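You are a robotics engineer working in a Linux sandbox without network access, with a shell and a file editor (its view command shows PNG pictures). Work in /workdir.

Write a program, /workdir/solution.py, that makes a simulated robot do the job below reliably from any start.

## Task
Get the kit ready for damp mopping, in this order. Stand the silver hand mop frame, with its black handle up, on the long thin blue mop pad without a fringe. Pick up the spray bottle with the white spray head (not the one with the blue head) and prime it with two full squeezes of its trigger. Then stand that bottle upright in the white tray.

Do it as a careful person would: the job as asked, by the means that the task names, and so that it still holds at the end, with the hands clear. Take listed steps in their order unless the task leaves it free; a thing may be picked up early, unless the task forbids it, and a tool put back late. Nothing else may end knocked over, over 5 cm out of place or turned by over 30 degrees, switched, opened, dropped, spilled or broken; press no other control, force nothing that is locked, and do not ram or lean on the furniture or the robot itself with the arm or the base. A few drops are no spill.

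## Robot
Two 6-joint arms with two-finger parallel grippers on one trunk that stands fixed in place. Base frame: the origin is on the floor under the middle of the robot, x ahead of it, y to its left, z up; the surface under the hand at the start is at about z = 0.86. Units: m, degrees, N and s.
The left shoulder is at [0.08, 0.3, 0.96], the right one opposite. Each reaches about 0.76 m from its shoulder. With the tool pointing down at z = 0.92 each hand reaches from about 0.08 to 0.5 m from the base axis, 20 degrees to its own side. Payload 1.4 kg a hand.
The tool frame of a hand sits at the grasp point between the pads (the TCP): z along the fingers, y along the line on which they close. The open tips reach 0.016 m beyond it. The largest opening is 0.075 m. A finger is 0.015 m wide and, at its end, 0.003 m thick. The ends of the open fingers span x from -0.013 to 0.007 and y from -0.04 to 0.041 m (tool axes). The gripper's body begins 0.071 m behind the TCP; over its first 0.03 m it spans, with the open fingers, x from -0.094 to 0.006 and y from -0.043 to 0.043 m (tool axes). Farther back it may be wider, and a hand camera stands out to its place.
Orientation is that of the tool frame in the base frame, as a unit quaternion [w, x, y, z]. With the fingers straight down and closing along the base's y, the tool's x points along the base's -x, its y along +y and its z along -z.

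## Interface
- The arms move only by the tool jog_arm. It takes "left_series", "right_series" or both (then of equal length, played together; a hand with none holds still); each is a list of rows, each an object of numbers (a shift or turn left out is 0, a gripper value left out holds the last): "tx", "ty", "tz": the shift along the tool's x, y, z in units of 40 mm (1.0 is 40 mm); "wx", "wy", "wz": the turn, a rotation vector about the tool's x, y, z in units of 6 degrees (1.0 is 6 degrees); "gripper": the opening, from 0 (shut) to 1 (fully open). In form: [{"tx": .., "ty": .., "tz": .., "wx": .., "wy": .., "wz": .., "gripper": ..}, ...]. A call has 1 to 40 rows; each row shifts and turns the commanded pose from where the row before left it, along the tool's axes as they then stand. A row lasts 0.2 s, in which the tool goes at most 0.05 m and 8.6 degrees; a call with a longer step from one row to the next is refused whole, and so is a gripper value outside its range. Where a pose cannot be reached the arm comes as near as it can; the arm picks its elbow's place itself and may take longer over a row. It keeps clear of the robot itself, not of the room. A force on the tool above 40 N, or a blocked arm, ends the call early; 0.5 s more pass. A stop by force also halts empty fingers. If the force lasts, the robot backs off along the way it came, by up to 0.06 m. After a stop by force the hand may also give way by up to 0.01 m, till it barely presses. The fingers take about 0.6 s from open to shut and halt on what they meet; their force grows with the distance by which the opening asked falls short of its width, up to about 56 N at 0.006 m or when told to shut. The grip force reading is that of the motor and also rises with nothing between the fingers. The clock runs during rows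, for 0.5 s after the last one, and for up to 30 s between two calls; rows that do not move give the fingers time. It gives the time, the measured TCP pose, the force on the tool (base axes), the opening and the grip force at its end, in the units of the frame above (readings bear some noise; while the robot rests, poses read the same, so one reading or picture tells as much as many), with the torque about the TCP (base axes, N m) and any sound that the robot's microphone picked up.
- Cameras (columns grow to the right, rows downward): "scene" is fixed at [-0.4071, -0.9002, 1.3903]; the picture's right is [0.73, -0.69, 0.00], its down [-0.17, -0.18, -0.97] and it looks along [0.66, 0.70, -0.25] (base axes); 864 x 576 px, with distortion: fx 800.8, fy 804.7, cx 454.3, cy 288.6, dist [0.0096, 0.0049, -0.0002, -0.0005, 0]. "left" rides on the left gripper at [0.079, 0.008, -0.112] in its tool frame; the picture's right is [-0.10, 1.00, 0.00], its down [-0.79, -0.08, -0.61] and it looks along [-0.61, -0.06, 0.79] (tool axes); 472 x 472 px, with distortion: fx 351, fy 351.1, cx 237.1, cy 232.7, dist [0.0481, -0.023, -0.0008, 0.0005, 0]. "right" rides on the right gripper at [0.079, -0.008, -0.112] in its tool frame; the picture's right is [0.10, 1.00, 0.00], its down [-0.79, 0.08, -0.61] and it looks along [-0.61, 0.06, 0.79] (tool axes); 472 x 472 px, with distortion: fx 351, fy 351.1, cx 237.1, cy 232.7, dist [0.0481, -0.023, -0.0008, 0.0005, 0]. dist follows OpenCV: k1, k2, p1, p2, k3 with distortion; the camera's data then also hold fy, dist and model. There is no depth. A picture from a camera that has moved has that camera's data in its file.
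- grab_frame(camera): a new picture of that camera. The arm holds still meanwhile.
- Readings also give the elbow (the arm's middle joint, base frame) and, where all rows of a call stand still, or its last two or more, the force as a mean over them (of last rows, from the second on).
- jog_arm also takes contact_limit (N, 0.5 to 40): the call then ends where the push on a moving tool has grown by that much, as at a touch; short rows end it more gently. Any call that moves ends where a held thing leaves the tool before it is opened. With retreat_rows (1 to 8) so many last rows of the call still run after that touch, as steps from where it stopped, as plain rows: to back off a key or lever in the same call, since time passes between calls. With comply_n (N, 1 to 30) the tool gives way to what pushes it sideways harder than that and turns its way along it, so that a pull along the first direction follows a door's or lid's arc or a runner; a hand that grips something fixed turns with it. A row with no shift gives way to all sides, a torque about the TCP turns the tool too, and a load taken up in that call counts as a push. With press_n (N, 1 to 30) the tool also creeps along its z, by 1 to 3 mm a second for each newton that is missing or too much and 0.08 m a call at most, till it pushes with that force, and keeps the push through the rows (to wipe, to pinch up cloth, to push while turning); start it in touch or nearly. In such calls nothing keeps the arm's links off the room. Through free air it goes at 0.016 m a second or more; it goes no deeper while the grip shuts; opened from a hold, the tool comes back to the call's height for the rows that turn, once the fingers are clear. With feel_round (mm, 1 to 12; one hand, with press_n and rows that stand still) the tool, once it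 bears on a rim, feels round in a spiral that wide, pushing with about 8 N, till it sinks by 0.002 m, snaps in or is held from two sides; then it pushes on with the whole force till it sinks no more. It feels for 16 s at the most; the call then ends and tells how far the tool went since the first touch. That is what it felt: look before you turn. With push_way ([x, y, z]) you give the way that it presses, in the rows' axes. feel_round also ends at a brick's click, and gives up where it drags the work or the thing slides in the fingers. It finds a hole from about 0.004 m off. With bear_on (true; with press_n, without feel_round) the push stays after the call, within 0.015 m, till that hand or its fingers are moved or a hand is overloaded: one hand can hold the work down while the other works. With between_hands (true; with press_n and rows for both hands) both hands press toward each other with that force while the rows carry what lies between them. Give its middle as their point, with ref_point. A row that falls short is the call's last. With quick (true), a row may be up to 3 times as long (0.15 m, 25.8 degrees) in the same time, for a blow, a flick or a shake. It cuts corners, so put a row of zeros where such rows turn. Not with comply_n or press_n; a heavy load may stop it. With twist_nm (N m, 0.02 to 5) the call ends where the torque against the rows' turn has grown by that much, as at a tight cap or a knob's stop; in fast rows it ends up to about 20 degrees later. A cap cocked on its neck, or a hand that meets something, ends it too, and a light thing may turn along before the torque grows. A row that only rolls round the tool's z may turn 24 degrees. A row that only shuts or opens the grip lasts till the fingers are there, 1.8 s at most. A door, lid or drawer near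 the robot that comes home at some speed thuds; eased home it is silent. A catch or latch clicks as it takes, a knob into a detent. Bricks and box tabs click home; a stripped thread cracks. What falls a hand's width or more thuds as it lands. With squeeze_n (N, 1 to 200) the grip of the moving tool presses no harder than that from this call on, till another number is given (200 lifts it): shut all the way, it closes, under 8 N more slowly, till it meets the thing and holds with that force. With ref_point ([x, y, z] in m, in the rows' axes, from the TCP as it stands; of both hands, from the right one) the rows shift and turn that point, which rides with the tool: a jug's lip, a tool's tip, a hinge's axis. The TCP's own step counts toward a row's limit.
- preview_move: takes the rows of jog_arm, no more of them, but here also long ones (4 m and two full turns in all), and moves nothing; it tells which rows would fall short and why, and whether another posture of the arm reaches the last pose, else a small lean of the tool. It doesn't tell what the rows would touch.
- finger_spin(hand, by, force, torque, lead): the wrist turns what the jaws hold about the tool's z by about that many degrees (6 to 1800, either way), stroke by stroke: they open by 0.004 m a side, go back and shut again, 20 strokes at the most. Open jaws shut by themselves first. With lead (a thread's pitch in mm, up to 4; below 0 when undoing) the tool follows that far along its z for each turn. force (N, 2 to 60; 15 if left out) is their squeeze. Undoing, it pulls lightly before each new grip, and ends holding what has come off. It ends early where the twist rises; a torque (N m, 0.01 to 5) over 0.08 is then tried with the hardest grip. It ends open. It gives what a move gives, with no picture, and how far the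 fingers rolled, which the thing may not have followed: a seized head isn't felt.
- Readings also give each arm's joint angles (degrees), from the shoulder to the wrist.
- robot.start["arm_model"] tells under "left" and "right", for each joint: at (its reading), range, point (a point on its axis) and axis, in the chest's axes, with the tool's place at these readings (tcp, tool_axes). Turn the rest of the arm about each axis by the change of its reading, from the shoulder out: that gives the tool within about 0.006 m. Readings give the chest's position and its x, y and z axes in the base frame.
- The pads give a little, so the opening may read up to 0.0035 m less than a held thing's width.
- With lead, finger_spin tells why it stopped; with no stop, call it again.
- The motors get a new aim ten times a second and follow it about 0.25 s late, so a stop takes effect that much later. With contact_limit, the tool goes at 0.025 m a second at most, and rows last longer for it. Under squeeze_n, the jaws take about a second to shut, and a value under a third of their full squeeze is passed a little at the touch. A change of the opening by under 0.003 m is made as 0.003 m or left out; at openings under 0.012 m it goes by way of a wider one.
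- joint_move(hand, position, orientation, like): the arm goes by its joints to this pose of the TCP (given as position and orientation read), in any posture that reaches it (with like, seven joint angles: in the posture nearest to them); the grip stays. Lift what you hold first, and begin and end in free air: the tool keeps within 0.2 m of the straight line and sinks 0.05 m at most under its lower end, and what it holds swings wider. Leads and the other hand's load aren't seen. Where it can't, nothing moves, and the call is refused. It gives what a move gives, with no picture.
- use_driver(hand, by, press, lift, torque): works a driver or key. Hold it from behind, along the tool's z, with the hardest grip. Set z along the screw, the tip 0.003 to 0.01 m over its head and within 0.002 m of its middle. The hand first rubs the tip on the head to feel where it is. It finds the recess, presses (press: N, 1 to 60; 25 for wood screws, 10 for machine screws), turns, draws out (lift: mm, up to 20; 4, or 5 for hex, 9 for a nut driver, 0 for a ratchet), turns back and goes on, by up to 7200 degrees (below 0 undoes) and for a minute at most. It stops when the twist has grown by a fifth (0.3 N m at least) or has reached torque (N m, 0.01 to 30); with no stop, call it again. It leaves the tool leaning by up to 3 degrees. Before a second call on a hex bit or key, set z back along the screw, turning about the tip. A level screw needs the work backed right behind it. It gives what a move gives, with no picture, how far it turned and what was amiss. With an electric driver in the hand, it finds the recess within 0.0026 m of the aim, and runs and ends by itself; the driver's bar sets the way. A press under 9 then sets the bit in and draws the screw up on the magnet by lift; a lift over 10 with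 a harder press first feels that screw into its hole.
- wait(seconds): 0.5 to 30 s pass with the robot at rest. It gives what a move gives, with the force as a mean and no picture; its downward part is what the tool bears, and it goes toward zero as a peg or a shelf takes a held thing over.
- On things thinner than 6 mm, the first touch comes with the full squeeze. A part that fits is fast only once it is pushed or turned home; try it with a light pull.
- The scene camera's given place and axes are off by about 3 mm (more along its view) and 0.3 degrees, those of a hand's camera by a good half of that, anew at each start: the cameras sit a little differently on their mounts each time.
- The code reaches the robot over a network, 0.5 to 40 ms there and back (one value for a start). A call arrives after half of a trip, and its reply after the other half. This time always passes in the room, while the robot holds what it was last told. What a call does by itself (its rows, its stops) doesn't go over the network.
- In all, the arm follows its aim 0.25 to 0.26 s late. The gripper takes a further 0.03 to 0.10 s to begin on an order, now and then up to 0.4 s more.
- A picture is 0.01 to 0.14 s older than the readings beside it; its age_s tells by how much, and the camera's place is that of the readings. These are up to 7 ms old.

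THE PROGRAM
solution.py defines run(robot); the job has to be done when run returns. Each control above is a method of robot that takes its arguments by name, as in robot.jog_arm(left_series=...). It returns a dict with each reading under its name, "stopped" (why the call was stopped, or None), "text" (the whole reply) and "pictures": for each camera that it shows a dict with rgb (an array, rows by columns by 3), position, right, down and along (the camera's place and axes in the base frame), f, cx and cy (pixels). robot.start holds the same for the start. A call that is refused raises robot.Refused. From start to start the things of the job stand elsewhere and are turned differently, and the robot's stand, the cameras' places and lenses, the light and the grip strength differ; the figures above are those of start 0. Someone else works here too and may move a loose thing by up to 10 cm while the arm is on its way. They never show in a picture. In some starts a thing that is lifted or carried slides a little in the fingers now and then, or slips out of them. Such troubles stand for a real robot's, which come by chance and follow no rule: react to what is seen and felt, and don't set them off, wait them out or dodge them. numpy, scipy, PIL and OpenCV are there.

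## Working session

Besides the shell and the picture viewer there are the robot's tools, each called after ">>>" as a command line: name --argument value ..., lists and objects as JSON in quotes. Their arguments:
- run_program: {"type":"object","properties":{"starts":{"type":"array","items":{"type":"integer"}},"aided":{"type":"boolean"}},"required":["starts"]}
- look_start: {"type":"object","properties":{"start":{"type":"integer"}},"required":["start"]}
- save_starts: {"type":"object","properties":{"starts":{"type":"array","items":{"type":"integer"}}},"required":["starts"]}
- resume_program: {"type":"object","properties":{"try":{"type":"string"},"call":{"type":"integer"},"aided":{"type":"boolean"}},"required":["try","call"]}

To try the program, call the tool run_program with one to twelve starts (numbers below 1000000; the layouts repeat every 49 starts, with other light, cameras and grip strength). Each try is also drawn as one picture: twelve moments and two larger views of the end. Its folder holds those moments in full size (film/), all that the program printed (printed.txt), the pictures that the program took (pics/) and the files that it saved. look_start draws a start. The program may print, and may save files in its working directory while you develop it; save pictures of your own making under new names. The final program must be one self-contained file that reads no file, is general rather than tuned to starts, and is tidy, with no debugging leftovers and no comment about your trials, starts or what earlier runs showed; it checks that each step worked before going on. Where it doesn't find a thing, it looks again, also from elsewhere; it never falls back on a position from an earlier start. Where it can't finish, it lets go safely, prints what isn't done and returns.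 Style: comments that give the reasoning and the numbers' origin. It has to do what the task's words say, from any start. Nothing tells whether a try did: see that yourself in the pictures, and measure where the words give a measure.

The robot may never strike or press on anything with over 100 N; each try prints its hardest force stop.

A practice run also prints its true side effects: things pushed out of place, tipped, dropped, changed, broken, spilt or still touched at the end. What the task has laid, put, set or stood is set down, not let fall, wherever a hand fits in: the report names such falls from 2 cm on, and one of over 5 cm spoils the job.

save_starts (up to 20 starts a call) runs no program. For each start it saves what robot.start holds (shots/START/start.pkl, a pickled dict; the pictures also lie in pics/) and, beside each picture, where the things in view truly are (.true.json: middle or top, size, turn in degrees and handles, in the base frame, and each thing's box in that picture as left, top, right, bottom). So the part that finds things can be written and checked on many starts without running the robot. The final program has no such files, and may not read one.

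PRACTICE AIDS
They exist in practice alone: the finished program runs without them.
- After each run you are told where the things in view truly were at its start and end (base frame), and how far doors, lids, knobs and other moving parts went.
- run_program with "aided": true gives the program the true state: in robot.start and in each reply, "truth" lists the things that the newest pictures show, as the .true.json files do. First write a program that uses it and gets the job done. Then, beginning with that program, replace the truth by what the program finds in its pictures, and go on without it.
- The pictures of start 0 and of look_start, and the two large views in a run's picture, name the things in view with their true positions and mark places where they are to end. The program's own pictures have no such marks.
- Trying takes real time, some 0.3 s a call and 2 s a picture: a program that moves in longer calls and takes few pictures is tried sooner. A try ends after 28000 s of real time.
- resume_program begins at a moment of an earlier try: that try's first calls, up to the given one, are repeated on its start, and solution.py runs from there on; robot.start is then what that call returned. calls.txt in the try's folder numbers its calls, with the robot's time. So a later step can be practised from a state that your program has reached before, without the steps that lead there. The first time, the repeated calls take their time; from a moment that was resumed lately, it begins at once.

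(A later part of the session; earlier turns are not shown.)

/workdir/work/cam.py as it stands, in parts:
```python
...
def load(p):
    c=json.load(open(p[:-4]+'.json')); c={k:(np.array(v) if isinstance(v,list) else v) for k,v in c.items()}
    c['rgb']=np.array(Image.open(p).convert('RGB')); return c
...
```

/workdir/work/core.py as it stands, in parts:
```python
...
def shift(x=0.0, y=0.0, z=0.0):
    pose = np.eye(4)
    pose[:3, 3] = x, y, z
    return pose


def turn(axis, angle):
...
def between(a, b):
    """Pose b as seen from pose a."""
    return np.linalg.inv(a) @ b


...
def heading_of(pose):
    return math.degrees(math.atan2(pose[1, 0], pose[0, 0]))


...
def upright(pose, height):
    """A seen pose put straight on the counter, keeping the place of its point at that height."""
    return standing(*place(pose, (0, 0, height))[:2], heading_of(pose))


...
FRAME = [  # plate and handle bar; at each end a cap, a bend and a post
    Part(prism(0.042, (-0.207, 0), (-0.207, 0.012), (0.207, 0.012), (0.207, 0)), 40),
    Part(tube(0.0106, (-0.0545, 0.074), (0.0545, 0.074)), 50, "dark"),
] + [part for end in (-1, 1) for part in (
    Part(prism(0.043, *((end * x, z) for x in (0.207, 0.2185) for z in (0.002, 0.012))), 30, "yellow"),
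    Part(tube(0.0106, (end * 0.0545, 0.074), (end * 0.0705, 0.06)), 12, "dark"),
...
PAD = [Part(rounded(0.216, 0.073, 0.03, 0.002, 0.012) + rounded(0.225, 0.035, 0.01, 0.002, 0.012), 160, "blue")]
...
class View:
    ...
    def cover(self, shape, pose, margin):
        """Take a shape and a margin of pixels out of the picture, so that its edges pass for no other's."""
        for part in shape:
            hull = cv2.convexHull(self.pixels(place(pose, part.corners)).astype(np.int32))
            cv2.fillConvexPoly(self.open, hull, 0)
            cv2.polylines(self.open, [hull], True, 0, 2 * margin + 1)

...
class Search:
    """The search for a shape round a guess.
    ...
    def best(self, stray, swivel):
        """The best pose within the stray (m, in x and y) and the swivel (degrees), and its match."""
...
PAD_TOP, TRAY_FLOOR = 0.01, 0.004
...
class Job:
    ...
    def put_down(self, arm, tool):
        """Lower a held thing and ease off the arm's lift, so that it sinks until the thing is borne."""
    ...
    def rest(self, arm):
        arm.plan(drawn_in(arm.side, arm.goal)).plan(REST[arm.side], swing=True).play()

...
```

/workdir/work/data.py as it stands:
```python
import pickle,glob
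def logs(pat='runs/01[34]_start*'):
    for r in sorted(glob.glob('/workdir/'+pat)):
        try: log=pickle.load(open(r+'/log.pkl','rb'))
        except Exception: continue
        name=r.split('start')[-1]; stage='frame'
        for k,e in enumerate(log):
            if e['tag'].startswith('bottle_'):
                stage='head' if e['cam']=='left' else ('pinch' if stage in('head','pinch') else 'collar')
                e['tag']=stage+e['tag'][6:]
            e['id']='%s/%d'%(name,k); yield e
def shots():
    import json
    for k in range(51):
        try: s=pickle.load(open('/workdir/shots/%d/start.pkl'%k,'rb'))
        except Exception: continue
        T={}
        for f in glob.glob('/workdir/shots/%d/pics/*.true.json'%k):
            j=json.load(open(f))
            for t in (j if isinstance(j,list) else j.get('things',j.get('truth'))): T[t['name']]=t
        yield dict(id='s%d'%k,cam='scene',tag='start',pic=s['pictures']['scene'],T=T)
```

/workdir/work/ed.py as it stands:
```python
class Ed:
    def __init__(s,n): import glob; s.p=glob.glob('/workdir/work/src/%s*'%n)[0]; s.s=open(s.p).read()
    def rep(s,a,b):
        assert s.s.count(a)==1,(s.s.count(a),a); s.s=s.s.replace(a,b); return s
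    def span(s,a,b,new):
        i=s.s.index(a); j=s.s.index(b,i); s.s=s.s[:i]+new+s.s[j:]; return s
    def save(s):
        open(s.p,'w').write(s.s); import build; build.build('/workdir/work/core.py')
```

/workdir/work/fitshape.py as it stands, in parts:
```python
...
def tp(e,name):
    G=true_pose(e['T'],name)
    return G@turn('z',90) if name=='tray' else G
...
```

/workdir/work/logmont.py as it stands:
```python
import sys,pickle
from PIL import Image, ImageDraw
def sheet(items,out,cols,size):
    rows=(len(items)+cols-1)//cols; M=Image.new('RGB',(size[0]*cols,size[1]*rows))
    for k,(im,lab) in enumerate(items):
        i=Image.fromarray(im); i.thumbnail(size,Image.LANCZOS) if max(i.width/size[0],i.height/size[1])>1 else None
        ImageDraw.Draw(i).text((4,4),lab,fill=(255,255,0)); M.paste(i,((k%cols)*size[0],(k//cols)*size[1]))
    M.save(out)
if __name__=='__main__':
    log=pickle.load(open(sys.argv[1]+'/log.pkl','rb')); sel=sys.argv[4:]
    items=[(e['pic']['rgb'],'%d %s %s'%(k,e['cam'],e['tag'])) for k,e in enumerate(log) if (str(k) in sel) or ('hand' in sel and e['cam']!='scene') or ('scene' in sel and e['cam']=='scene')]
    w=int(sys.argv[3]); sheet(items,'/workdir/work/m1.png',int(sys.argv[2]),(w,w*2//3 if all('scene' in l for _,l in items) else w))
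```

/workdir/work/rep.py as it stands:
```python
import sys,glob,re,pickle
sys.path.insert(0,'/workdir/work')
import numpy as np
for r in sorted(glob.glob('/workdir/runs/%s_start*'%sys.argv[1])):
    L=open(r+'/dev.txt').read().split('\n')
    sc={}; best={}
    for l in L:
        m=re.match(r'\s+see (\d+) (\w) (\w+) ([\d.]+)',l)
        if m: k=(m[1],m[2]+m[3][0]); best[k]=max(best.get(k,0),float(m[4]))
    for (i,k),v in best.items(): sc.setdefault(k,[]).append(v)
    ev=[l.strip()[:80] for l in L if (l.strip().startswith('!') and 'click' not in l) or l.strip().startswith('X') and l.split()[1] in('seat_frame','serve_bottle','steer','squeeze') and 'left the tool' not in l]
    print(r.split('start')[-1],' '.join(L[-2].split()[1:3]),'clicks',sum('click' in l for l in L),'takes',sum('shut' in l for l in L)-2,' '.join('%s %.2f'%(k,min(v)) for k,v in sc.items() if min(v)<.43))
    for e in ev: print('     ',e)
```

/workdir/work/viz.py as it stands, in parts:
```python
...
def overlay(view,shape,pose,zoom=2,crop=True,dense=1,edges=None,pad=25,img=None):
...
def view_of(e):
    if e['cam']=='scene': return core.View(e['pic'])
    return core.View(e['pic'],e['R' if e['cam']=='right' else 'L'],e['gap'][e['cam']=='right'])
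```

>>> run_program --starts '[18,19,20,22,23,24,26,27,28,29,30,31]' --aided true

```text
start 18: the program ran to its end; ended at 175 s after 100 calls; force stops 0; side effects: none; picture: runs/022_start18/film.png
truly, at the start (base frame, m): hand mop frame middle [0.449, -0.334, 0.902], turned 81.0 degrees; damp mop pad middle [0.65, -0.31, 0.865], its own corners [[0.589, -0.111, 0.865], [0.576, -0.504, 0.865], [0.711, -0.509, 0.865], [0.724, -0.116, 0.865]], 100% lying open; disinfectant spray bottle middle [0.6, 0.01, 0.975], turned -90.0 degrees; trigger middle [0.6, 0.047, 1.094], turned to -0.0 degrees (shut 0.0, open 20.0); soaking tray middle [0.55, 0.28, 0.895], turned 0.0 degrees; glove drawer middle [0.59, -0.557, 0.719], slid to 0.0 (shut 0.0, open 0.4); pad drawer middle [0.59, 0.557, 0.719], slid to 0.0 (shut 0.0, open 0.4); brush drawer middle [0.59, 0.0, 0.719], slid to 0.0 (shut 0.0, open 0.4)
truly, at the end (base frame, m): hand mop frame middle [0.658, -0.303, 0.912], turned 89.0 degrees; damp mop pad middle [0.65, -0.31, 0.865], its own corners [[0.589, -0.111, 0.865], [0.576, -0.504, 0.865], [0.711, -0.509, 0.865], [0.724, -0.115, 0.865]], 100% lying open; disinfectant spray bottle middle [0.521, 0.307, 0.979], turned 170.0 degrees; trigger middle [0.557, 0.3, 1.098], turned to -0.0 degrees (shut 0.0, open 20.0); soaking tray middle [0.55, 0.28, 0.895], turned 0.0 degrees; spray head middle [0.532, 0.305, 1.015], turned 170.0 degrees
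truly, parts that move: trigger turns from 0 (shut) to 20 (open) degrees: -0 at the start, -0 to 20 on the way, -0 at the end; glove drawer slides from 0 (shut) to 400 (open) mm: 0 at the start, 0 to 0 on the way, 0 at the end; pad drawer slides from 0 (shut) to 400 (open) mm: 0 at the start, 0 to 0 on the way, 0 at the end; brush drawer slides from 0 (shut) to 400 (open) mm: 0 at the start, 0 to 0 on the way, 0 at the end
Done: the frame stands on the pad, and the primed bottle in the tray.

start 19: the program ran to its end; ended at 174 s after 95 calls; force stops 0; side effects: none; picture: runs/022_start19/film.png
truly, at the start (base frame, m): hand mop frame middle [0.434, -0.284, 0.902], turned -84.0 degrees; damp mop pad middle [0.6, -0.21, 0.865], its own corners [[0.539, -0.011, 0.865], [0.526, -0.404, 0.865], [0.661, -0.409, 0.865], [0.674, -0.016, 0.865]], 100% lying open; disinfectant spray bottle middle [0.55, 0.11, 0.975], turned -90.0 degrees; trigger middle [0.55, 0.147, 1.094], turned to -0.0 degrees (shut 0.0, open 20.0); soaking tray middle [0.54, 0.419, 0.895], turned 180.0 degrees; glove drawer middle [0.54, -0.457, 0.719], slid to 0.0 (shut 0.0, open 0.4); brush drawer middle [0.54, 0.1, 0.719], slid to 0.0 (shut 0.0, open 0.4); spray head middle [0.55, 0.121, 1.011], turned -90.0 degrees; high absorbency mop pad middle [0.75, 0.37, 0.871], its own corners [[0.673, 0.567, 0.871], [0.687, 0.168, 0.871], [0.827, 0.173, 0.871], [0.813, 0.572, 0.871]], 100% lying open
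truly, at the end (base frame, m): hand mop frame middle [0.591, -0.21, 0.912], turned -90.0 degrees; damp mop pad middle [0.601, -0.211, 0.865], its own corners [[0.541, -0.012, 0.865], [0.526, -0.405, 0.865], [0.661, -0.411, 0.865], [0.676, -0.017, 0.865]], 100% lying open; disinfectant spray bottle middle [0.53, 0.323, 0.979], turned 177.0 degrees; trigger middle [0.568, 0.321, 1.098], turned to -0.0 degrees (shut 0.0, open 20.0); soaking tray middle [0.54, 0.419, 0.895], turned 180.0 degrees; spray head middle [0.542, 0.322, 1.015], turned 177.0 degrees
truly, parts that move: trigger turns from 0 (shut) to 20 (open) degrees: -0 at the start, -0 to 20 on the way, -0 at the end; glove drawer slides from 0 (shut) to 400 (open) mm: 0 at the start, 0 to 0 on the way, 0 at the end; brush drawer slides from 0 (shut) to 400 (open) mm: 0 at the start, 0 to 0 on the way, 0 at the end
Done: the frame stands on the pad, and the primed bottle in the tray.

start 20: the program ran to its end; ended at 265 s after 151 calls; force stops 0; side effects: none; picture: runs/022_start20/film.png
truly, at the start (base frame, m): hand mop frame middle [0.424, -0.269, 0.902], turned 77.0 degrees; damp mop pad middle [0.6, -0.26, 0.865], its own corners [[0.539, -0.061, 0.865], [0.526, -0.454, 0.865], [0.661, -0.459, 0.865], [0.674, -0.066, 0.865]], 100% lying open; disinfectant spray bottle middle [0.55, 0.06, 0.975], turned -90.0 degrees; trigger middle [0.55, 0.097, 1.094], turned to -0.0 degrees (shut 0.0, open 20.0); soaking tray middle [0.452, 0.364, 0.895], turned -173.0 degrees; glove drawer middle [0.54, -0.507, 0.719], slid to 0.0 (shut 0.0, open 0.4); high absorbency mop pad middle [0.75, 0.32, 0.871], its own corners [[0.673, 0.517, 0.871], [0.687, 0.118, 0.871], [0.827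, 0.123, 0.871], [0.813, 0.522, 0.871]], 100% lying open; spray head middle [0.55, 0.071, 1.011], turned -90.0 degrees; sponge middle [0.76, -0.55, 0.876]
truly, at the end (base frame, m): hand mop frame middle [0.606, -0.249, 0.912], turned 89.0 degrees; damp mop pad middle [0.599, -0.261, 0.865], its own corners [[0.538, -0.062, 0.865], [0.525, -0.456, 0.865], [0.66, -0.46, 0.865], [0.673, -0.066, 0.865]], 100% lying open; disinfectant spray bottle middle [0.455, 0.354, 0.979], turned 164.0 degrees; trigger middle [0.491, 0.344, 1.098], turned to -0.0 degrees (shut 0.0, open 20.0); soaking tray middle [0.452, 0.364, 0.895], turned -173.0 degrees; spray head middle [0.466, 0.351, 1.015], turned 164.0 degrees
truly, parts that move: trigger turns from 0 (shut) to 20 (open) degrees: -0 at the start, -0 to 20 on the way, -0 at the end; glove drawer slides from 0 (shut) to 400 (open) mm: 0 at the start, 0 to 0 on the way, 0 at the end; brush drawer slides from 0 (shut) to 400 (open) mm: 0 at the start, 0 to 0 on the way, 0 at the end; trigger turns from 0 (shut) to 20 (open) degrees: -0 at the start, -0 to -0 on the way, -0 at the end; trigger turns from 0 (shut) to 20 (open) degrees: -0 at the start, -0 to -0 on the way, -0 at the end
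Looking again, since stopped in row 8 (right hand): the held thing left the tool; the commanded pose is now the measured one
Done: the frame stands on the pad, and the primed bottle in the tray.

start 22: the program ran to its end; ended at 225 s after 131 calls; force stops 0; side effects: none; picture: runs/022_start22/film.png
truly, at the start (base frame, m): hand mop frame middle [0.351, -0.243, 0.902], turned -92.0 degrees; damp mop pad middle [0.55, -0.31, 0.865], its own corners [[0.489, -0.111, 0.865], [0.476, -0.504, 0.865], [0.61, -0.509, 0.865], [0.624, -0.116, 0.865]], 100% lying open; disinfectant spray bottle middle [0.5, 0.01, 0.975], turned -90.0 degrees; trigger middle [0.5, 0.047, 1.094], turned to -0.0 degrees (shut 0.0, open 20.0); soaking tray middle [0.441, 0.323, 0.895], turned -179.0 degrees; high absorbency mop pad middle [0.7, 0.27, 0.871], its own corners [[0.623, 0.467, 0.871], [0.637, 0.068, 0.871], [0.777, 0.073, 0.871], [0.763, 0.472, 0.871]], 100% lying open; sponge middle [0.71, -0.6, 0.876]; spray head middle [0.5, 0.021, 1.011], turned -90.0 degrees
truly, at the end (base frame, m): hand mop frame middle [0.55, -0.303, 0.912], turned -95.0 degrees; damp mop pad middle [0.549, -0.305, 0.865], its own corners [[0.488, -0.106, 0.865], [0.475, -0.499, 0.865], [0.61, -0.504, 0.865], [0.623, -0.11, 0.865]], 100% lying open; disinfectant spray bottle middle [0.427, 0.305, 0.979], turned 165.0 degrees; trigger middle [0.463, 0.295, 1.098], turned to -0.0 degrees (shut 0.0, open 20.0); soaking tray middle [0.441, 0.323, 0.895], turned -179.0 degrees; spray head middle [0.438, 0.302, 1.015], turned 165.0 degrees
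truly, parts that move: trigger turns from 0 (shut) to 20 (open) degrees: -0 at the start, -0 to 20 on the way, -0 at the end; brush drawer slides from 0 (shut) to 400 (open) mm: 0 at the start, 0 to 0 on the way, 0 at the end; glove drawer slides from 0 (shut) to 400 (open) mm: 0 at the start, 0 to 0 on the way, 0 at the end
Done: the frame stands on the pad, and the primed bottle in the tray.

start 23: the program ran to its end; ended at 181 s after 94 calls; force stops 0; side effects: none; picture: runs/022_start23/film.png
truly, at the start (base frame, m): hand mop frame middle [0.431, -0.401, 0.902], turned -81.0 degrees; damp mop pad middle [0.6, -0.26, 0.865], its own corners [[0.539, -0.061, 0.865], [0.526, -0.454, 0.865], [0.661, -0.459, 0.865], [0.674, -0.066, 0.865]], 100% lying open; disinfectant spray bottle middle [0.55, 0.06, 0.975], turned -90.0 degrees; trigger middle [0.55, 0.097, 1.094], turned to -0.0 degrees (shut 0.0, open 20.0); soaking tray middle [0.463, 0.348, 0.895], turned -164.0 degrees; glove drawer middle [0.54, -0.507, 0.719], slid to 0.0 (shut 0.0, open 0.4); high absorbency mop pad middle [0.75, 0.32, 0.871], its own corners [[0.673, 0.517, 0.871], [0.687, 0.118, 0.871], [0.827, 0.123, 0.871], [0.813, 0.522, 0.871]], 100% lying open; spray head middle [0.55, 0.071, 1.011], turned -90.0 degrees; sponge middle [0.76, -0.55, 0.876]
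truly, at the end (base frame, m): hand mop frame middle [0.621, -0.254, 0.912], turned -92.0 degrees; damp mop pad middle [0.596, -0.255, 0.865], its own corners [[0.537, -0.056, 0.865], [0.521, -0.449, 0.865], [0.656, -0.454, 0.865], [0.672, -0.062, 0.865]], 100% lying open; disinfectant spray bottle middle [0.469, 0.345, 0.979], turned 168.0 degrees; trigger middle [0.505, 0.337, 1.098], turned to -0.0 degrees (shut 0.0, open 20.0); soaking tray middle [0.463, 0.348, 0.895], turned -164.0 degrees; spray head middle [0.48, 0.342, 1.015], turned 168.0 degrees
truly, parts that move: trigger turns from 0 (shut) to 20 (open) degrees: -0 at the start, -0 to 20 on the way, -0 at the end; glove drawer slides from 0 (shut) to 400 (open) mm: 0 at the start, 0 to 0 on the way, 0 at the end
Done: the frame stands on the pad, and the primed bottle in the tray.

start 24: the program ran to its end; ended at 221 s after 122 calls; force stops 0; side effects: none; picture: runs/022_start24/film.png
truly, at the start (base frame, m): hand mop frame middle [0.422, -0.24, 0.902], turned -99.0 degrees; damp mop pad middle [0.6, -0.26, 0.865], its own corners [[0.539, -0.061, 0.865], [0.526, -0.454, 0.865], [0.661, -0.459, 0.865], [0.674, -0.066, 0.865]], 100% lying open; disinfectant spray bottle middle [0.55, 0.06, 0.975], turned -90.0 degrees; trigger middle [0.55, 0.097, 1.094], turned to -0.0 degrees (shut 0.0, open 20.0); soaking tray middle [0.508, 0.388, 0.895], turned 174.0 degrees; high absorbency mop pad middle [0.75, 0.32, 0.871], its own corners [[0.673, 0.517, 0.871], [0.687, 0.118, 0.871], [0.827, 0.123, 0.871], [0.813, 0.522, 0.871]], 100% lying open; brush drawer middle [0.54, 0.05, 0.719], slid to 0.0 (shut 0.0, open 0.4); spray head middle [0.55, 0.071, 1.011], turned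 -90.0 degrees; glove drawer middle [0.54, -0.507, 0.719], slid to 0.0 (shut 0.0, open 0.4)
truly, at the end (base frame, m): hand mop frame middle [0.61, -0.247, 0.912], turned -91.0 degrees; damp mop pad middle [0.597, -0.26, 0.865], its own corners [[0.535, -0.062, 0.865], [0.524, -0.455, 0.865], [0.659, -0.459, 0.865], [0.67, -0.065, 0.865]], 100% lying open; disinfectant spray bottle middle [0.511, 0.386, 0.979], turned 167.0 degrees; trigger middle [0.547, 0.378, 1.098], turned to -0.0 degrees (shut 0.0, open 20.0); soaking tray middle [0.508, 0.388, 0.895], turned 174.0 degrees; spray head middle [0.522, 0.384, 1.015], turned 167.0 degrees
truly, parts that move: trigger turns from 0 (shut) to 20 (open) degrees: -0 at the start, -0 to 20 on the way, -0 at the end; brush drawer slides from 0 (shut) to 400 (open) mm: 0 at the start, 0 to 0 on the way, 0 at the end; glove drawer slides from 0 (shut) to 400 (open) mm: 0 at the start, 0 to 0 on the way, 0 at the end; trigger turns from 0 (shut) to 20 (open) degrees: -0 at the start, -0 to -0 on the way, -0 at the end; trigger turns from 0 (shut) to 20 (open) degrees: -0 at the start, -0 to -0 on the way, -0 at the end
Done: the frame stands on the pad, and the primed bottle in the tray.

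start 26: the program ran to its end; ended at 180 s after 91 calls; force stops 0; side effects: none; picture: runs/022_start26/film.png
truly, at the start (base frame, m): hand mop frame middle [0.422, -0.301, 0.902], turned -92.0 degrees; damp mop pad middle [0.6, -0.26, 0.865], its own corners [[0.539, -0.061, 0.865], [0.526, -0.454, 0.865], [0.661, -0.459, 0.865], [0.674, -0.066, 0.865]], 100% lying open; disinfectant spray bottle middle [0.55, 0.06, 0.975], turned -90.0 degrees; trigger middle [0.55, 0.097, 1.094], turned to -0.0 degrees (shut 0.0, open 20.0); soaking tray middle [0.486, 0.394, 0.895], turned 163.0 degrees; glove drawer middle [0.54, -0.507, 0.719], slid to 0.0 (shut 0.0, open 0.4); brush drawer middle [0.54, 0.05, 0.719], slid to 0.0 (shut 0.0, open 0.4); high absorbency mop pad middle [0.75, 0.32, 0.871], its own corners [[0.673, 0.517, 0.871], [0.687, 0.118, 0.871], [0.827, 0.123, 0.871], [0.813, 0.522, 0.871]], 100% lying open; spray head middle [0.55, 0.071, 1.011], turned -90.0 degrees; pad drawer middle [0.54, 0.607, 0.719], slid to 0.0 (shut 0.0, open 0.4); sponge middle [0.76, -0.55, 0.876]
truly, at the end (base frame, m): hand mop frame middle [0.613, -0.242, 0.912], turned -92.0 degrees; damp mop pad middle [0.6, -0.26, 0.865], its own corners [[0.54, -0.061, 0.865], [0.526, -0.454, 0.865], [0.661, -0.459, 0.865], [0.675, -0.066, 0.865]], 100% lying open; disinfectant spray bottle middle [0.49, 0.392, 0.979], turned 165.0 degrees; trigger middle [0.525, 0.382, 1.098], turned to -0.0 degrees (shut 0.0, open 20.0); soaking tray middle [0.486, 0.394, 0.895], turned 163.0 degrees; spray head middle [0.5, 0.389, 1.015], turned 165.0 degrees
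truly, parts that move: trigger turns from 0 (shut) to 20 (open) degrees: -0 at the start, -0 to 20 on the way, -0 at the end; glove drawer slides from 0 (shut) to 400 (open) mm: 0 at the start, 0 to 0 on the way, 0 at the end; brush drawer slides from 0 (shut) to 400 (open) mm: 0 at the start, 0 to 0 on the way, 0 at the end; pad drawer slides from 0 (shut) to 400 (open) mm: 0 at the start, 0 to 0 on the way, 0 at the end
Done: the frame stands on the pad, and the primed bottle in the tray.

start 27: the program ran to its end; ended at 176 s after 100 calls; force stops 0; side effects: none; picture: runs/022_start27/film.png
truly, at the start (base frame, m): hand mop frame middle [0.49, -0.31, 0.902], turned -90.0 degrees; damp mop pad middle [0.65, -0.31, 0.865], its own corners [[0.589, -0.111, 0.865], [0.576, -0.504, 0.865], [0.711, -0.509, 0.865], [0.724, -0.116, 0.865]], 100% lying open; disinfectant spray bottle middle [0.6, 0.01, 0.975], turned -90.0 degrees; trigger middle [0.6, 0.047, 1.094], turned to -0.0 degrees (shut 0.0, open 20.0); soaking tray middle [0.519, 0.32, 0.895], turned -171.0 degrees; glove drawer middle [0.59, -0.557, 0.719], slid to 0.0 (shut 0.0, open 0.4); pad drawer middle [0.59, 0.557, 0.719], slid to 0.0 (shut 0.0, open 0.4); brush drawer middle [0.59, 0.0, 0.719], slid to 0.0 (shut 0.0, open 0.4)
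truly, at the end (base frame, m): hand mop frame middle [0.645, -0.307, 0.912], turned -91.0 degrees; damp mop pad middle [0.65, -0.31, 0.865], its own corners [[0.59, -0.111, 0.865], [0.576, -0.504, 0.865], [0.711, -0.509, 0.865], [0.725, -0.116, 0.865]], 100% lying open; disinfectant spray bottle middle [0.519, 0.308, 0.979], turned 162.0 degrees; trigger middle [0.554, 0.296, 1.098], turned to -0.0 degrees (shut 0.0, open 20.0); soaking tray middle [0.519, 0.32, 0.895], turned -171.0 degrees; spray head middle [0.529, 0.304, 1.015], turned 162.0 degrees
truly, parts that move: trigger turns from 0 (shut) to 20 (open) degrees: -0 at the start, -0 to 20 on the way, -0 at the end; glove drawer slides from 0 (shut) to 400 (open) mm: 0 at the start, 0 to 0 on the way, 0 at the end; pad drawer slides from 0 (shut) to 400 (open) mm: 0 at the start, 0 to 0 on the way, 0 at the end; brush drawer slides from 0 (shut) to 400 (open) mm: 0 at the start, 0 to 0 on the way, 0 at the end; trigger turns from 0 (shut) to 20 (open) degrees: -0 at the start, -0 to -0 on the way, -0 at the end; trigger turns from 0 (shut) to 20 (open) degrees: -0 at the start, -0 to -0 on the way, -0 at the end
Done: the frame stands on the pad, and the primed bottle in the tray.

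start 28: the program ran to its end; ended at 187 s after 117 calls; force stops 0; side effects: none; picture: runs/022_start28/film.png
truly, at the start (base frame, m): hand mop frame middle [0.432, -0.385, 0.902], turned -94.0 degrees; damp mop pad middle [0.65, -0.41, 0.865], its own corners [[0.589, -0.211, 0.865], [0.576, -0.604, 0.865], [0.711, -0.609, 0.865], [0.724, -0.216, 0.865]], 100% lying open; disinfectant spray bottle middle [0.6, -0.09, 0.975], turned -90.0 degrees; trigger middle [0.6, -0.053, 1.094], turned to -0.0 degrees (shut 0.0, open 20.0); soaking tray middle [0.556, 0.26, 0.895], turned -176.0 degrees; glove drawer middle [0.59, -0.657, 0.719], slid to 0.0 (shut 0.0, open 0.4); pad drawer middle [0.59, 0.457, 0.719], slid to 0.0 (shut 0.0, open 0.4)
truly, at the end (base frame, m): hand mop frame middle [0.663, -0.412, 0.912], turned -93.0 degrees; damp mop pad middle [0.65, -0.409, 0.865], its own corners [[0.589, -0.21, 0.865], [0.575, -0.604, 0.865], [0.71, -0.608, 0.865], [0.724, -0.215, 0.865]], 100% lying open; disinfectant spray bottle middle [0.547, 0.307, 0.979], turned 166.0 degrees; trigger middle [0.583, 0.298, 1.098], turned to -0.0 degrees (shut 0.0, open 20.0); soaking tray middle [0.556, 0.26, 0.895], turned -176.0 degrees; spray head middle [0.558, 0.304, 1.015], turned 166.0 degrees
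truly, parts that move: trigger turns from 0 (shut) to 20 (open) degrees: -0 at the start, -0 to 20 on the way, -0 at the end; glove drawer slides from 0 (shut) to 400 (open) mm: 0 at the start, 0 to 0 on the way, 0 at the end; pad drawer slides from 0 (shut) to 400 (open) mm: 0 at the start, 0 to 0 on the way, 0 at the end; brush drawer slides from 0 (shut) to 400 (open) mm: 0 at the start, 0 to 0 on the way, 0 at the end; trigger turns from 0 (shut) to 20 (open) degrees: -0 at the start, -0 to -0 on the way, -0 at the end; trigger turns from 0 (shut) to 20 (open) degrees: -0 at the start, -0 to -0 on the way, -0 at the end
Done: the frame stands on the pad, and the primed bottle in the tray.

start 29: the program ran to its end; ended at 176 s after 101 calls; force stops 0; side effects: none; picture: runs/022_start29/film.png
truly, at the start (base frame, m): hand mop frame middle [0.466, -0.275, 0.902], turned -76.0 degrees; damp mop pad middle [0.65, -0.31, 0.865], its own corners [[0.589, -0.111, 0.865], [0.576, -0.504, 0.865], [0.711, -0.509, 0.865], [0.724, -0.116, 0.865]], 100% lying open; disinfectant spray bottle middle [0.6, 0.01, 0.975], turned -90.0 degrees; trigger middle [0.6, 0.047, 1.094], turned to -0.0 degrees (shut 0.0, open 20.0); soaking tray middle [0.543, 0.273, 0.895], turned -175.0 degrees; pad drawer middle [0.59, 0.557, 0.719], slid to 0.0 (shut 0.0, open 0.4); glove drawer middle [0.59, -0.557, 0.719], slid to 0.0 (shut 0.0, open 0.4); brush drawer middle [0.59, 0.0, 0.719], slid to 0.0 (shut 0.0, open 0.4)
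truly, at the end (base frame, m): hand mop frame middle [0.648, -0.305, 0.912], turned -96.0 degrees; damp mop pad middle [0.65, -0.31, 0.865], its own corners [[0.59, -0.111, 0.865], [0.576, -0.504, 0.865], [0.711, -0.509, 0.865], [0.725, -0.115, 0.865]], 100% lying open; disinfectant spray bottle middle [0.517, 0.262, 0.979], turned 180.0 degrees; trigger middle [0.554, 0.262, 1.098], turned to -0.0 degrees (shut 0.0, open 20.0); soaking tray middle [0.543, 0.273, 0.895], turned -175.0 degrees; spray head middle [0.528, 0.262, 1.015], turned 180.0 degrees
truly, parts that move: trigger turns from 0 (shut) to 20 (open) degrees: -0 at the start, -0 to 20 on the way, -0 at the end; pad drawer slides from 0 (shut) to 400 (open) mm: 0 at the start, 0 to 0 on the way, 0 at the end; glove drawer slides from 0 (shut) to 400 (open) mm: 0 at the start, 0 to 0 on the way, 0 at the end; brush drawer slides from 0 (shut) to 400 (open) mm: 0 at the start, 0 to 0 on the way, 0 at the end
Done: the frame stands on the pad, and the primed bottle in the tray.

start 30: the program ran to its end; ended at 177 s after 105 calls; force stops 0; side effects: none; picture: runs/022_start30/film.png
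truly, at the start (base frame, m): hand mop frame middle [0.427, -0.256, 0.902], turned -97.0 degrees; damp mop pad middle [0.6, -0.26, 0.865], its own corners [[0.539, -0.061, 0.865], [0.526, -0.454, 0.865], [0.661, -0.459, 0.865], [0.674, -0.066, 0.865]], 100% lying open; disinfectant spray bottle middle [0.55, 0.06, 0.975], turned -90.0 degrees; trigger middle [0.55, 0.097, 1.094], turned to -0.0 degrees (shut 0.0, open 20.0); soaking tray middle [0.473, 0.342, 0.895], turned -161.0 degrees; high absorbency mop pad middle [0.75, 0.32, 0.871], its own corners [[0.673, 0.517, 0.871], [0.687, 0.118, 0.871], [0.827, 0.123, 0.871], [0.813, 0.522, 0.871]], 100% lying open; glove drawer middle [0.54, -0.507, 0.719], slid to 0.0 (shut 0.0, open 0.4); spray head middle [0.55, 0.071, 1.011], turned -90.0 degrees; sponge middle [0.76, -0.55, 0.876]
truly, at the end (base frame, m): hand mop frame middle [0.602, -0.265, 0.912], turned -91.0 degrees; damp mop pad middle [0.6, -0.26, 0.865], its own corners [[0.54, -0.061, 0.865], [0.526, -0.454, 0.865], [0.661, -0.459, 0.865], [0.675, -0.065, 0.865]], 100% lying open; disinfectant spray bottle middle [0.467, 0.352, 0.979], turned 166.0 degrees; trigger middle [0.503, 0.343, 1.098], turned to -0.0 degrees (shut 0.0, open 20.0); soaking tray middle [0.473, 0.342, 0.895], turned -161.0 degrees; spray head middle [0.478, 0.349, 1.015], turned 166.0 degrees
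truly, parts that move: trigger turns from 0 (shut) to 20 (open) degrees: -0 at the start, -0 to 20 on the way, -0 at the end; glove drawer slides from 0 (shut) to 400 (open) mm: 0 at the start, 0 to 0 on the way, 0 at the end; brush drawer slides from 0 (shut) to 400 (open) mm: 0 at the start, 0 to 0 on the way, 0 at the end; trigger turns from 0 (shut) to 20 (open) degrees: -0 at the start, -0 to -0 on the way, -0 at the end; trigger turns from 0 (shut) to 20 (open) degrees: -0 at the start, -0 to -0 on the way, -0 at the end
Done: the frame stands on the pad, and the primed bottle in the tray.

start 31: the program ran to its end; ended at 169 s after 89 calls; force stops 0; side effects: none; picture: runs/022_start31/film.png
truly, at the start (base frame, m): hand mop frame middle [0.4, -0.446, 0.902], turned 86.0 degrees; damp mop pad middle [0.6, -0.36, 0.865], its own corners [[0.539, -0.161, 0.865], [0.526, -0.554, 0.865], [0.661, -0.559, 0.865], [0.674, -0.166, 0.865]], 100% lying open; disinfectant spray bottle middle [0.55, -0.04, 0.975], turned -90.0 degrees; trigger middle [0.55, -0.003, 1.094], turned to -0.0 degrees (shut 0.0, open 20.0); soaking tray middle [0.433, 0.276, 0.895], turned -3.0 degrees; glove drawer middle [0.54, -0.607, 0.719], slid to 0.0 (shut 0.0, open 0.4); high absorbency mop pad middle [0.75, 0.22, 0.871], its own corners [[0.673, 0.417, 0.871], [0.687, 0.018, 0.871], [0.827, 0.023, 0.871], [0.813, 0.422, 0.871]], 100% lying open; brush drawer middle [0.54, -0.05, 0.719], slid to 0.0 (shut 0.0, open 0.4); spray head middle [0.55, -0.029, 1.011], turned -90.0 degrees
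truly, at the end (base frame, m): hand mop frame middle [0.597, -0.367, 0.912], turned 88.0 degrees; damp mop pad middle [0.598, -0.357, 0.865], its own corners [[0.539, -0.158, 0.865], [0.522, -0.551, 0.865], [0.657, -0.557, 0.865], [0.674, -0.164, 0.865]], 100% lying open; disinfectant spray bottle middle [0.414, 0.283, 0.979], turned 165.0 degrees; trigger middle [0.45, 0.273, 1.098], turned to -0.0 degrees (shut 0.0, open 20.0); soaking tray middle [0.433, 0.276, 0.895], turned -3.0 degrees; spray head middle [0.425, 0.28, 1.015], turned 165.0 degrees
truly, parts that move: trigger turns from 0 (shut) to 20 (open) degrees: -0 at the start, -0 to 20 on the way, -0 at the end; glove drawer slides from 0 (shut) to 400 (open) mm: 0 at the start, 0 to 0 on the way, 0 at the end; brush drawer slides from 0 (shut) to 400 (open) mm: 0 at the start, 0 to 0 on the way, 0 at the end; trigger turns from 0 (shut) to 20 (open) degrees: -0 at the start, -0 to -0 on the way, -0 at the end; trigger turns from 0 (shut) to 20 (open) degrees: -0 at the start, -0 to -0 on the way, -0 at the end
Done: the frame stands on the pad, and the primed bottle in the tray.
```

```bash
cd /workdir; python3 work/rep.py 022
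```

```text
18 calls 100 clicks 2 takes 3 rf 0.39
19 calls 95 clicks 2 takes 3 rf 0.41 st 0.41
20 calls 151 clicks 2 takes 5 sf 0.31 rf 0.42
      ! 19 stopped in row 8 (right hand): the held thing left the tool; the commanded 
22 calls 131 clicks 2 takes 4 sf 0.34 rf 0.40
23 calls 94 clicks 2 takes 3 rf 0.41
24 calls 122 clicks 2 takes 4 sf 0.29 rf 0.39
26 calls 91 clicks 2 takes 3 sf 0.33 rf 0.39
27 calls 100 clicks 2 takes 3 sf 0.41
28 calls 117 clicks 2 takes 3 rf 0.40
29 calls 101 clicks 2 takes 3 sf 0.42
30 calls 105 clicks 2 takes 3 rf 0.37 st 0.42
31 calls 89 clicks 2 takes 3 
```

```bash
cd /workdir; cat > work/t8.py <<'E'
import sys,pickle,time,glob; sys.path.insert(0,'/workdir/work')
from core import *
from viz import *
from fitshape import tp
np.set_printoptions(precision=0,suppress=True,linewidth=150)
def off(F,P):
    F=upright(F,0);P=upright(P,0)
    if heading_of(F)<0:F=F@turn('z',180)
    if heading_of(P)<0:P=P@turn('z',180)
    o=between(P,F); return np.r_[1000*o[:2,3],heading_of(o)].round().astype(int)
for r in sorted(glob.glob('/workdir/runs/02[012]_start*')):
    log=pickle.load(open(r+'/log.pkl','rb')); s=''
    for k,e in enumerate(log):
        f=[x for x in e['fits'] if x[0]=='frame']; p=[x for x in e['fits'] if x[0]=='pad']
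        if f and p and e['tag']=='views':
            F=max(f,key=lambda x:x[2]); P=max(p,key=lambda x:x[2]); t=off(tp(e,'frame'),tp(e,'pad'))
            if np.abs(t[:2]).max()<60: s+=' | %s true %s err %s'%(e['cam'][0],t,off(F[1],P[1])-t)
            else: s+=' (%s perr %s)'%(e['cam'][0],off(P[1],tp(e,'pad')))
    print(r[-7:],s[:170])
E
python3 work/t8.py
```

```text
_start1  (r perr [  1 -24   5]) | s true [ -4 -25   2] err [-12   3   1] | s true [ 5  0 -3] err [-12   3   0] | s true [ 5  0 -3] err [-9  2  0]
_start2  (s perr [-7  8  0]) | s true [-10   8  -3] err [ 8 -2 -1] | s true [-10   8  -3] err [ 8 -1 -1]
start21  (s perr [-1 -1  1]) | s true [ -4 -10  -3] err [3 0 1] | s true [ -4 -10  -3] err [5 0 1]
_start3  (s perr [11  3  0]) | s true [ 9  7 -2] err [-7  1  1] | s true [ 9  7 -2] err [-7  0  1]
_start4  (s perr [ 8 -3  0]) | s true [6 0 0] err [0 0 1] | s true [6 0 0] err [-1  0  0]
_start5  (s perr [1 2 0]) | s true [-1  8  0] err [-10   3   0] | s true [-1  8  0] err [-10   1   0]
start10  (r perr [6 3 2]) | s true [4 3 0] err [-9  3  0] | s true [4 3 0] err [-6  1  0]
start11  (s perr [ 3 -3  0]) | s true [12 -5  6] err [6 4 0] | s true [12 -5  6] err [6 3 0]
start13  (s perr [-8 -2  0]) | s true [-10  -8   1] err [2 1 0] | s true [-10  -8   1] err [2 1 0]
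start14  (r perr [ -9 -15   7]) | s true [-20 -25   4] err [-13   2   0] | s true [14 -4  2] err [-8  3  0] | s true [14 -4  2] err [-11   3   0]
start15  (s perr [14  0 -1]) | s true [11 -6  0] err [8 4 0] | s true [11 -6  0] err [7 4 0]
start16  (s perr [ 2 -4  0]) | s true [  4 -11   1] err [ 6  2 -1] | s true [  4 -11   1] err [4 1 0]
start17  (s perr [-4  1  0]) | s true [ -6 -14   0] err [4 0 0] | s true [ -6 -14   0] err [4 0 0]
start18  (s perr [ 5 -5  0]) | s true [-2 -4 -1] err [5 4 0]
_start6  (s perr [6 1 0]) | s true [ 5 47 -1] err [4 4 0] | s true [ 5 47 -1] err [6 4 0] | s true [-3 48  0] err [8 5 1] | s true [-8 -3 -1] err [9 3 0] | s true [-8 -3 -1] err 
_start7  (s perr [4 2 0]) | s true [11 -4 -1] err [4 2 1] | s true [11 -4 -1] err [1 2 1]
_start8  (s perr [ 9 -4  0]) | s true [ 6 -5 -1] err [-10   4   0] | s true [ 6 -5 -1] err [-9  4  0]
_start9  (s perr [ 1 -9  0]) | s true [-4 -3  0] err [-9  3  0] | s true [-4 -3  0] err [-10   2   0]
start18  (s perr [ 8 -5  0]) | s true [ 7 -8  1] err [6 4 0] | s true [ 7 -8  1] err [ 7  4 -1]
start19  (s perr [0 5 0]) | s true [ 1 10  2] err [-3  3  0] | s true [ 1 10  2] err [8 4 0]
start20  (r perr [-17  12   0]) (r perr [-18  10   0]) | s true [-15   4   2] err [-12   3   0] | s true [12 -7  1] err [3 2 0] | s true [12 -7  1] err [-3  2  0]
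start22  (r perr [ 3 -8 -2]) | s true [  1 -19  -3] err [-10   1   0] | s true [ 2 -1 -3] err [-11   4   0] | s true [ 2 -1 -3] err [-9  3  0]
start23  (s perr [13 -3  0]) | s true [  2 -24   0] err [-9  1  0] | s true [  2 -24   0] err [-7  1  0]
start24  (r perr [-24  -2   1]) | s true [-26  -3   3] err [-12   4   1] | s true [ 14 -13   1] err [-8  3  0] | s true [ 14 -13   1] err [-8  3 -1]
start26  (r perr [ 21 -12   0]) | s true [ 18 -12   0] err [5 3 1] | s true [ 18 -12   0] err [-2  3  0]
start27  (s perr [ 1 -2  0]) | s true [3 6 1] err [-10   1   0] | s true [3 6 1] err [-11   0   0]
start28  (s perr [ 10 -17   0]) | s true [ -2 -14  -1] err [-7  3  1] | s true [ -2 -14  -1] err [-7  1  0]
start29  (s perr [ 6 -1  0]) | s true [ 5  3 -4] err [-10   3   1] | s true [ 5  3 -4] err [-6  1  1]
start30  (s perr [-5 -5  0]) | s true [-5 -2  1] err [6 3 0] | s true [-5 -2  1] err [5 3 0]
start31  (s perr [-3  8  0]) | s true [-10   1   0] err [4 3 0] | s true [-10   1   0] err [-2  2  0]
```

```bash
cd /workdir; cat > work/t8.py <<'E'
import sys,pickle,time,glob; sys.path.insert(0,'/workdir/work')
from core import *
from viz import *
from fitshape import tp
items=[]
for r in ('022_start23','022_start27','022_start18'):
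    log=pickle.load(open('/workdir/runs/'+r+'/log.pkl','rb'))
    for k,e in enumerate(log):
        if e['tag']=='grip_now':
            v=view_of(e); F=e['fits'][0][1]; v.cover(FRAME,F,3); P=F@between(tp(e,'frame'),tp(e,'pad'))
            if heading_of(P)<0: P=P@turn('z',180)
            items.append((overlay(v,PAD,P,zoom=1,crop=False,dense=3),r))
            e=log[k+1]; v=view_of(e); f=[x for x in e['fits'] if x[0]=='frame']; p=[x for x in e['fits'] if x[0]=='pad']
            v.cover(FRAME,f[-1][1],3); items.append((overlay(v,PAD,p[-1][1],zoom=3,pad=8),r)); break
sheet(items[::2]+items[1::2],'/workdir/work/m1.png',3,(560,472))
E
python3 work/t8.py
```

```text
(no output)
```

View /workdir/work/m1.png

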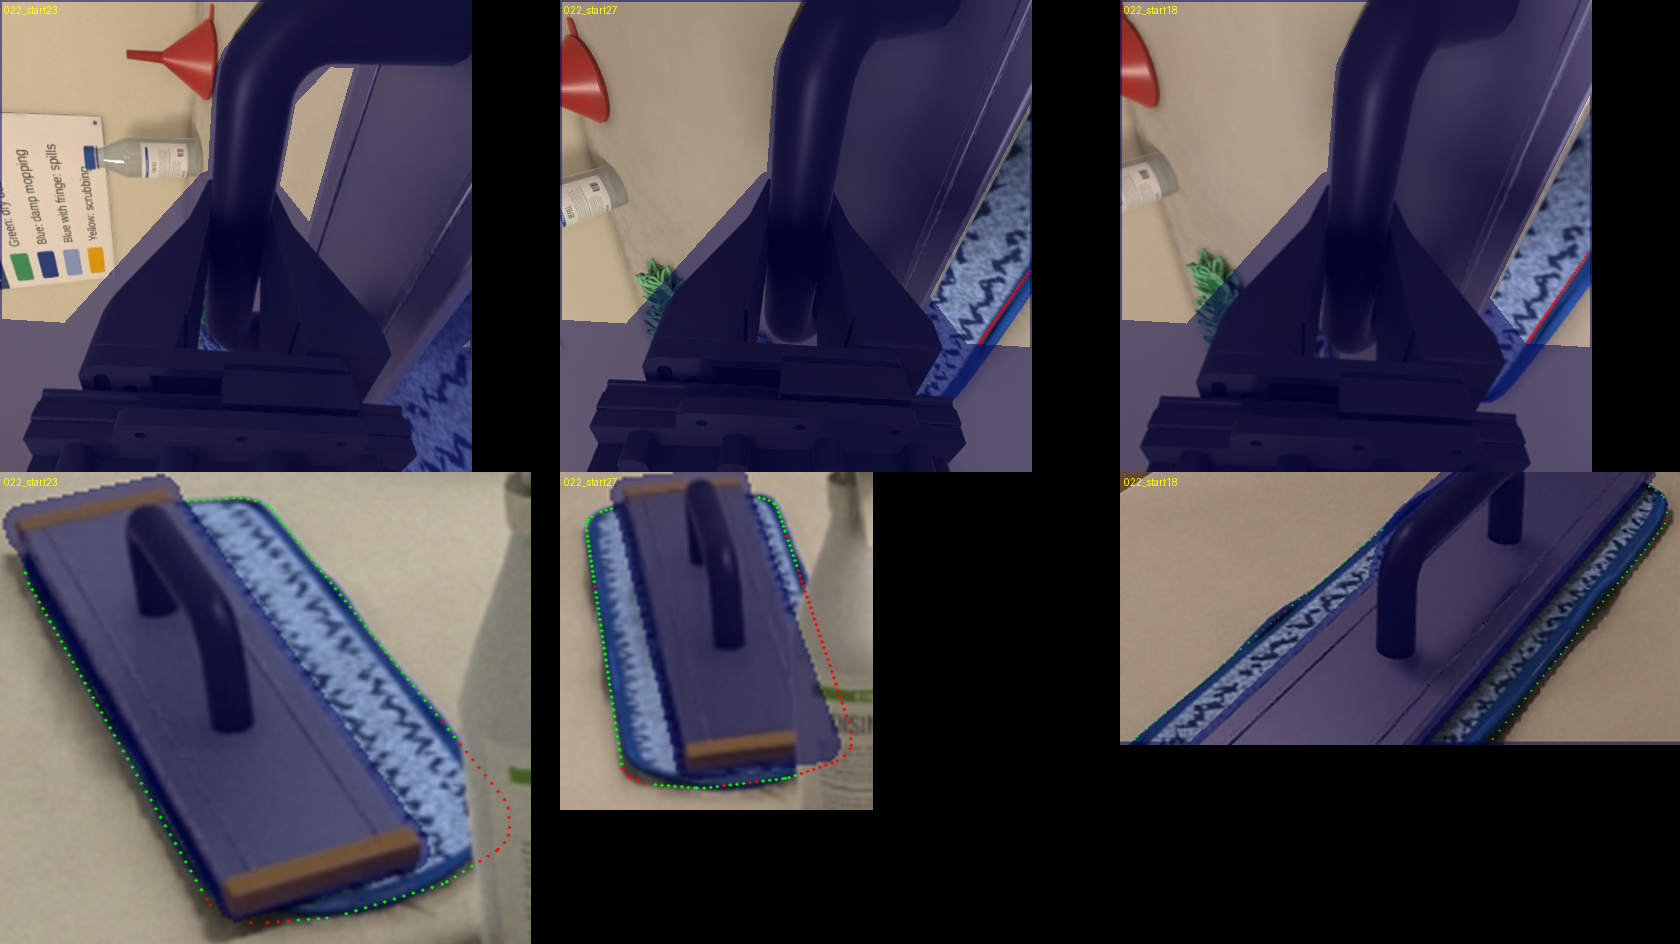

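```bash
cd /workdir; cat > work/t8.py <<'E'
import sys,pickle,time,glob; sys.path.insert(0,'/workdir/work')
from core import *
from viz import *
from fitshape import tp
np.set_printoptions(precision=1,suppress=True,linewidth=150)
def off(F,P):
    F=upright(F,0);P=upright(P,0)
    if heading_of(F)<0:F=F@turn('z',180)
    if heading_of(P)<0:P=P@turn('z',180)
    o=between(P,F); return np.r_[1000*o[:2,3],heading_of(o)]
R={}
for r in sorted(glob.glob('/workdir/runs/02[012]_start*')):
    log=pickle.load(open(r+'/log.pkl','rb')); e=log[-1]
    f=[x for x in e['fits'] if x[0]=='frame']
    if not f or e['cam']!='scene': continue
    F=max(f,key=lambda x:x[2])[1]; t=off(tp(e,'frame'),tp(e,'pad')); v=view_of(e); v.cover(FRAME,F,3)
    if heading_of(F)<0:F=F@turn('z',180)
    for dz in (.006,.008,.01,.012):
        P,m=Search(v,PAD,F@shift(z=-dz),.2).best(.05,15); R.setdefault((v.eye[1]>0,dz),[]).append(np.r_[off(F,P)-t,100*m])
for k in sorted(R): print(k,len(R[k]),np.mean(R[k],0),np.std(R[k],0))
E
python3 work/t8.py
```

```text
(np.False_, 0.006) 12 [10.1  4.  -0.2 65.8] [1.5 2.3 0.5 4.2]
(np.False_, 0.008) 12 [ 7.   3.  -0.1 65.6] [2.2 1.9 0.4 3.6]
(np.False_, 0.01) 12 [ 4.6  2.  -0.  65.2] [2.9 1.6 0.4 3.6]
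(np.False_, 0.012) 12 [ 2.5  1.   0.  64. ] [3.  1.2 0.5 4.2]
(np.True_, 0.006) 17 [-13.3   3.    0.2  65.5] [4.5 1.7 0.5 5.4]
(np.True_, 0.008) 17 [-10.2   2.4   0.1  64.3] [3.6 1.3 0.4 5.7]
(np.True_, 0.01) 17 [-6.7  1.7  0.1 63.3] [3.6 1.  0.4 6.4]
(np.True_, 0.012) 17 [-3.6  1.1  0.1 62.1] [3.5 0.9 0.4 6.6]
```

```bash
cd /workdir/work; python3 - <<'E'
from ed import Ed
e=Ed('40')
e.rep("PAD_TOP, TRAY_FLOOR = 0.01, 0.004","PAD_TOP, TRAY_FLOOR = 0.012, 0.004").save()
e=Ed('50')
e.span('        # The pad is as long as the frame','        arm, frame, pad = self.arms["right"]','''        if max(abs(ends[:, 0].mean()), *np.abs(ends[:, 1])) < self.allowed and "frame" not in self.lifted:
            self.allowed = 0.04  # from now on only a real shift is a reason to take it again
            return True
''')
e.rep('''        self.put_down(arm, tool)
        self.rest(arm)
        return False
''','''        self.put_down(arm, tool)
        self.allowed = min(self.allowed + 0.004, 0.028)
        self.rest(arm)
        return False
''')
e.rep('''        self.squeezes = 0
''','''        # How far the frame's ends may be off the pad's. The pad is 0.03 wider on each side; to be
        # sure of an end, the limit grows toward that with each setting down.
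        self.allowed = 0.012
        self.squeezes = 0
''')
e.save()
E
cd ..; cat > work/moved.py <<'E'
import sys,pickle,glob,numpy as np
for r in sorted(glob.glob('/workdir/runs/%s_start*'%sys.argv[1])):
    try: log=pickle.load(open(r+'/log.pkl','rb'))
    except Exception: continue
    first={}; out={}; touched=set()
    for k,e in enumerate(log):
        if e['gap'][1]<.025 : touched.add('hand mop frame')
        if e['cam']=='right' and e['fits'] and e['fits'][0][0]=='bottle' and abs(e['R'][2,2])<.1 and np.linalg.norm(e['R'][:2,3]-e['fits'][0][1][:2,3])<.02: touched.add('disinfectant spray bottle')
        for n,t in e['T'].items():
            if n in('trigger','spray head'): continue
            key=[x for x in t if x.startswith('middle') or x.startswith('top')][0]; p=np.array(t[key],float)
            first.setdefault(n,p)
            if n not in touched and np.linalg.norm(p-first[n])>.02 and n not in out: out[n]=(k,(p-first[n]).round(3).tolist())
    if out: print(r[-12:],out)
E
python3 work/moved.py '02?'
```

```text
Traceback (most recent call last):
  File "/workdir/work/moved.py", line 11, in <module>
    key=[x for x in t if x.startswith('middle') or x.startswith('top')][0]; p=np.array(t[key],float)
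        ~~~~~~~~~~~~~~~~~~~~~~~~~~~~~~~~~~~~~~~~~~~~~~~~~~~~~~~~~~~~~~~^^^
IndexError: list index out of range
```

```bash
cd /workdir; python3 -c "
import pickle
e=pickle.load(open('runs/022_start20/log.pkl','rb'))[-1]
print(list(e['T'])); print(e['T']['soaking tray'])"
```

```text
['hand mop frame', 'damp mop pad', 'disinfectant spray bottle', 'trigger', 'soaking tray', 'glove drawer', 'high absorbency mop pad', 'spray head', 'sponge', 'brush drawer']
{'name': 'soaking tray', 'centre': [0.452, 0.364, 0.895], 'size': [0.23, 0.36, 0.07], 'yaw': -173.0, 'tilt': 0, 'foot_top_z': [0.86, 0.93], 'n': 48}
```

```bash
cd /workdir; sed -i "s/key=\[x for x in t if .*; p=np.array(t\[key\],float)/p=np.array(t['centre'],float)/" work/moved.py; python3 work/moved.py '02?'
```

```text
s/020_start1 {'disinfectant spray bottle': (26, [-0.064, 0.022, 0.0])}
s/020_start2 {'disinfectant spray bottle': (16, [-0.024, 0.059, 0.0])}
/020_start21 {'disinfectant spray bottle': (15, [-0.058, 0.042, 0.0])}
/021_start11 {'disinfectant spray bottle': (21, [-0.085, -0.005, 0.038])}
s/021_start6 {'hand mop frame': (6, [0.142, 0.035, 0.01]), 'damp mop pad': (18, [0.027, -0.002, 0.0])}
```

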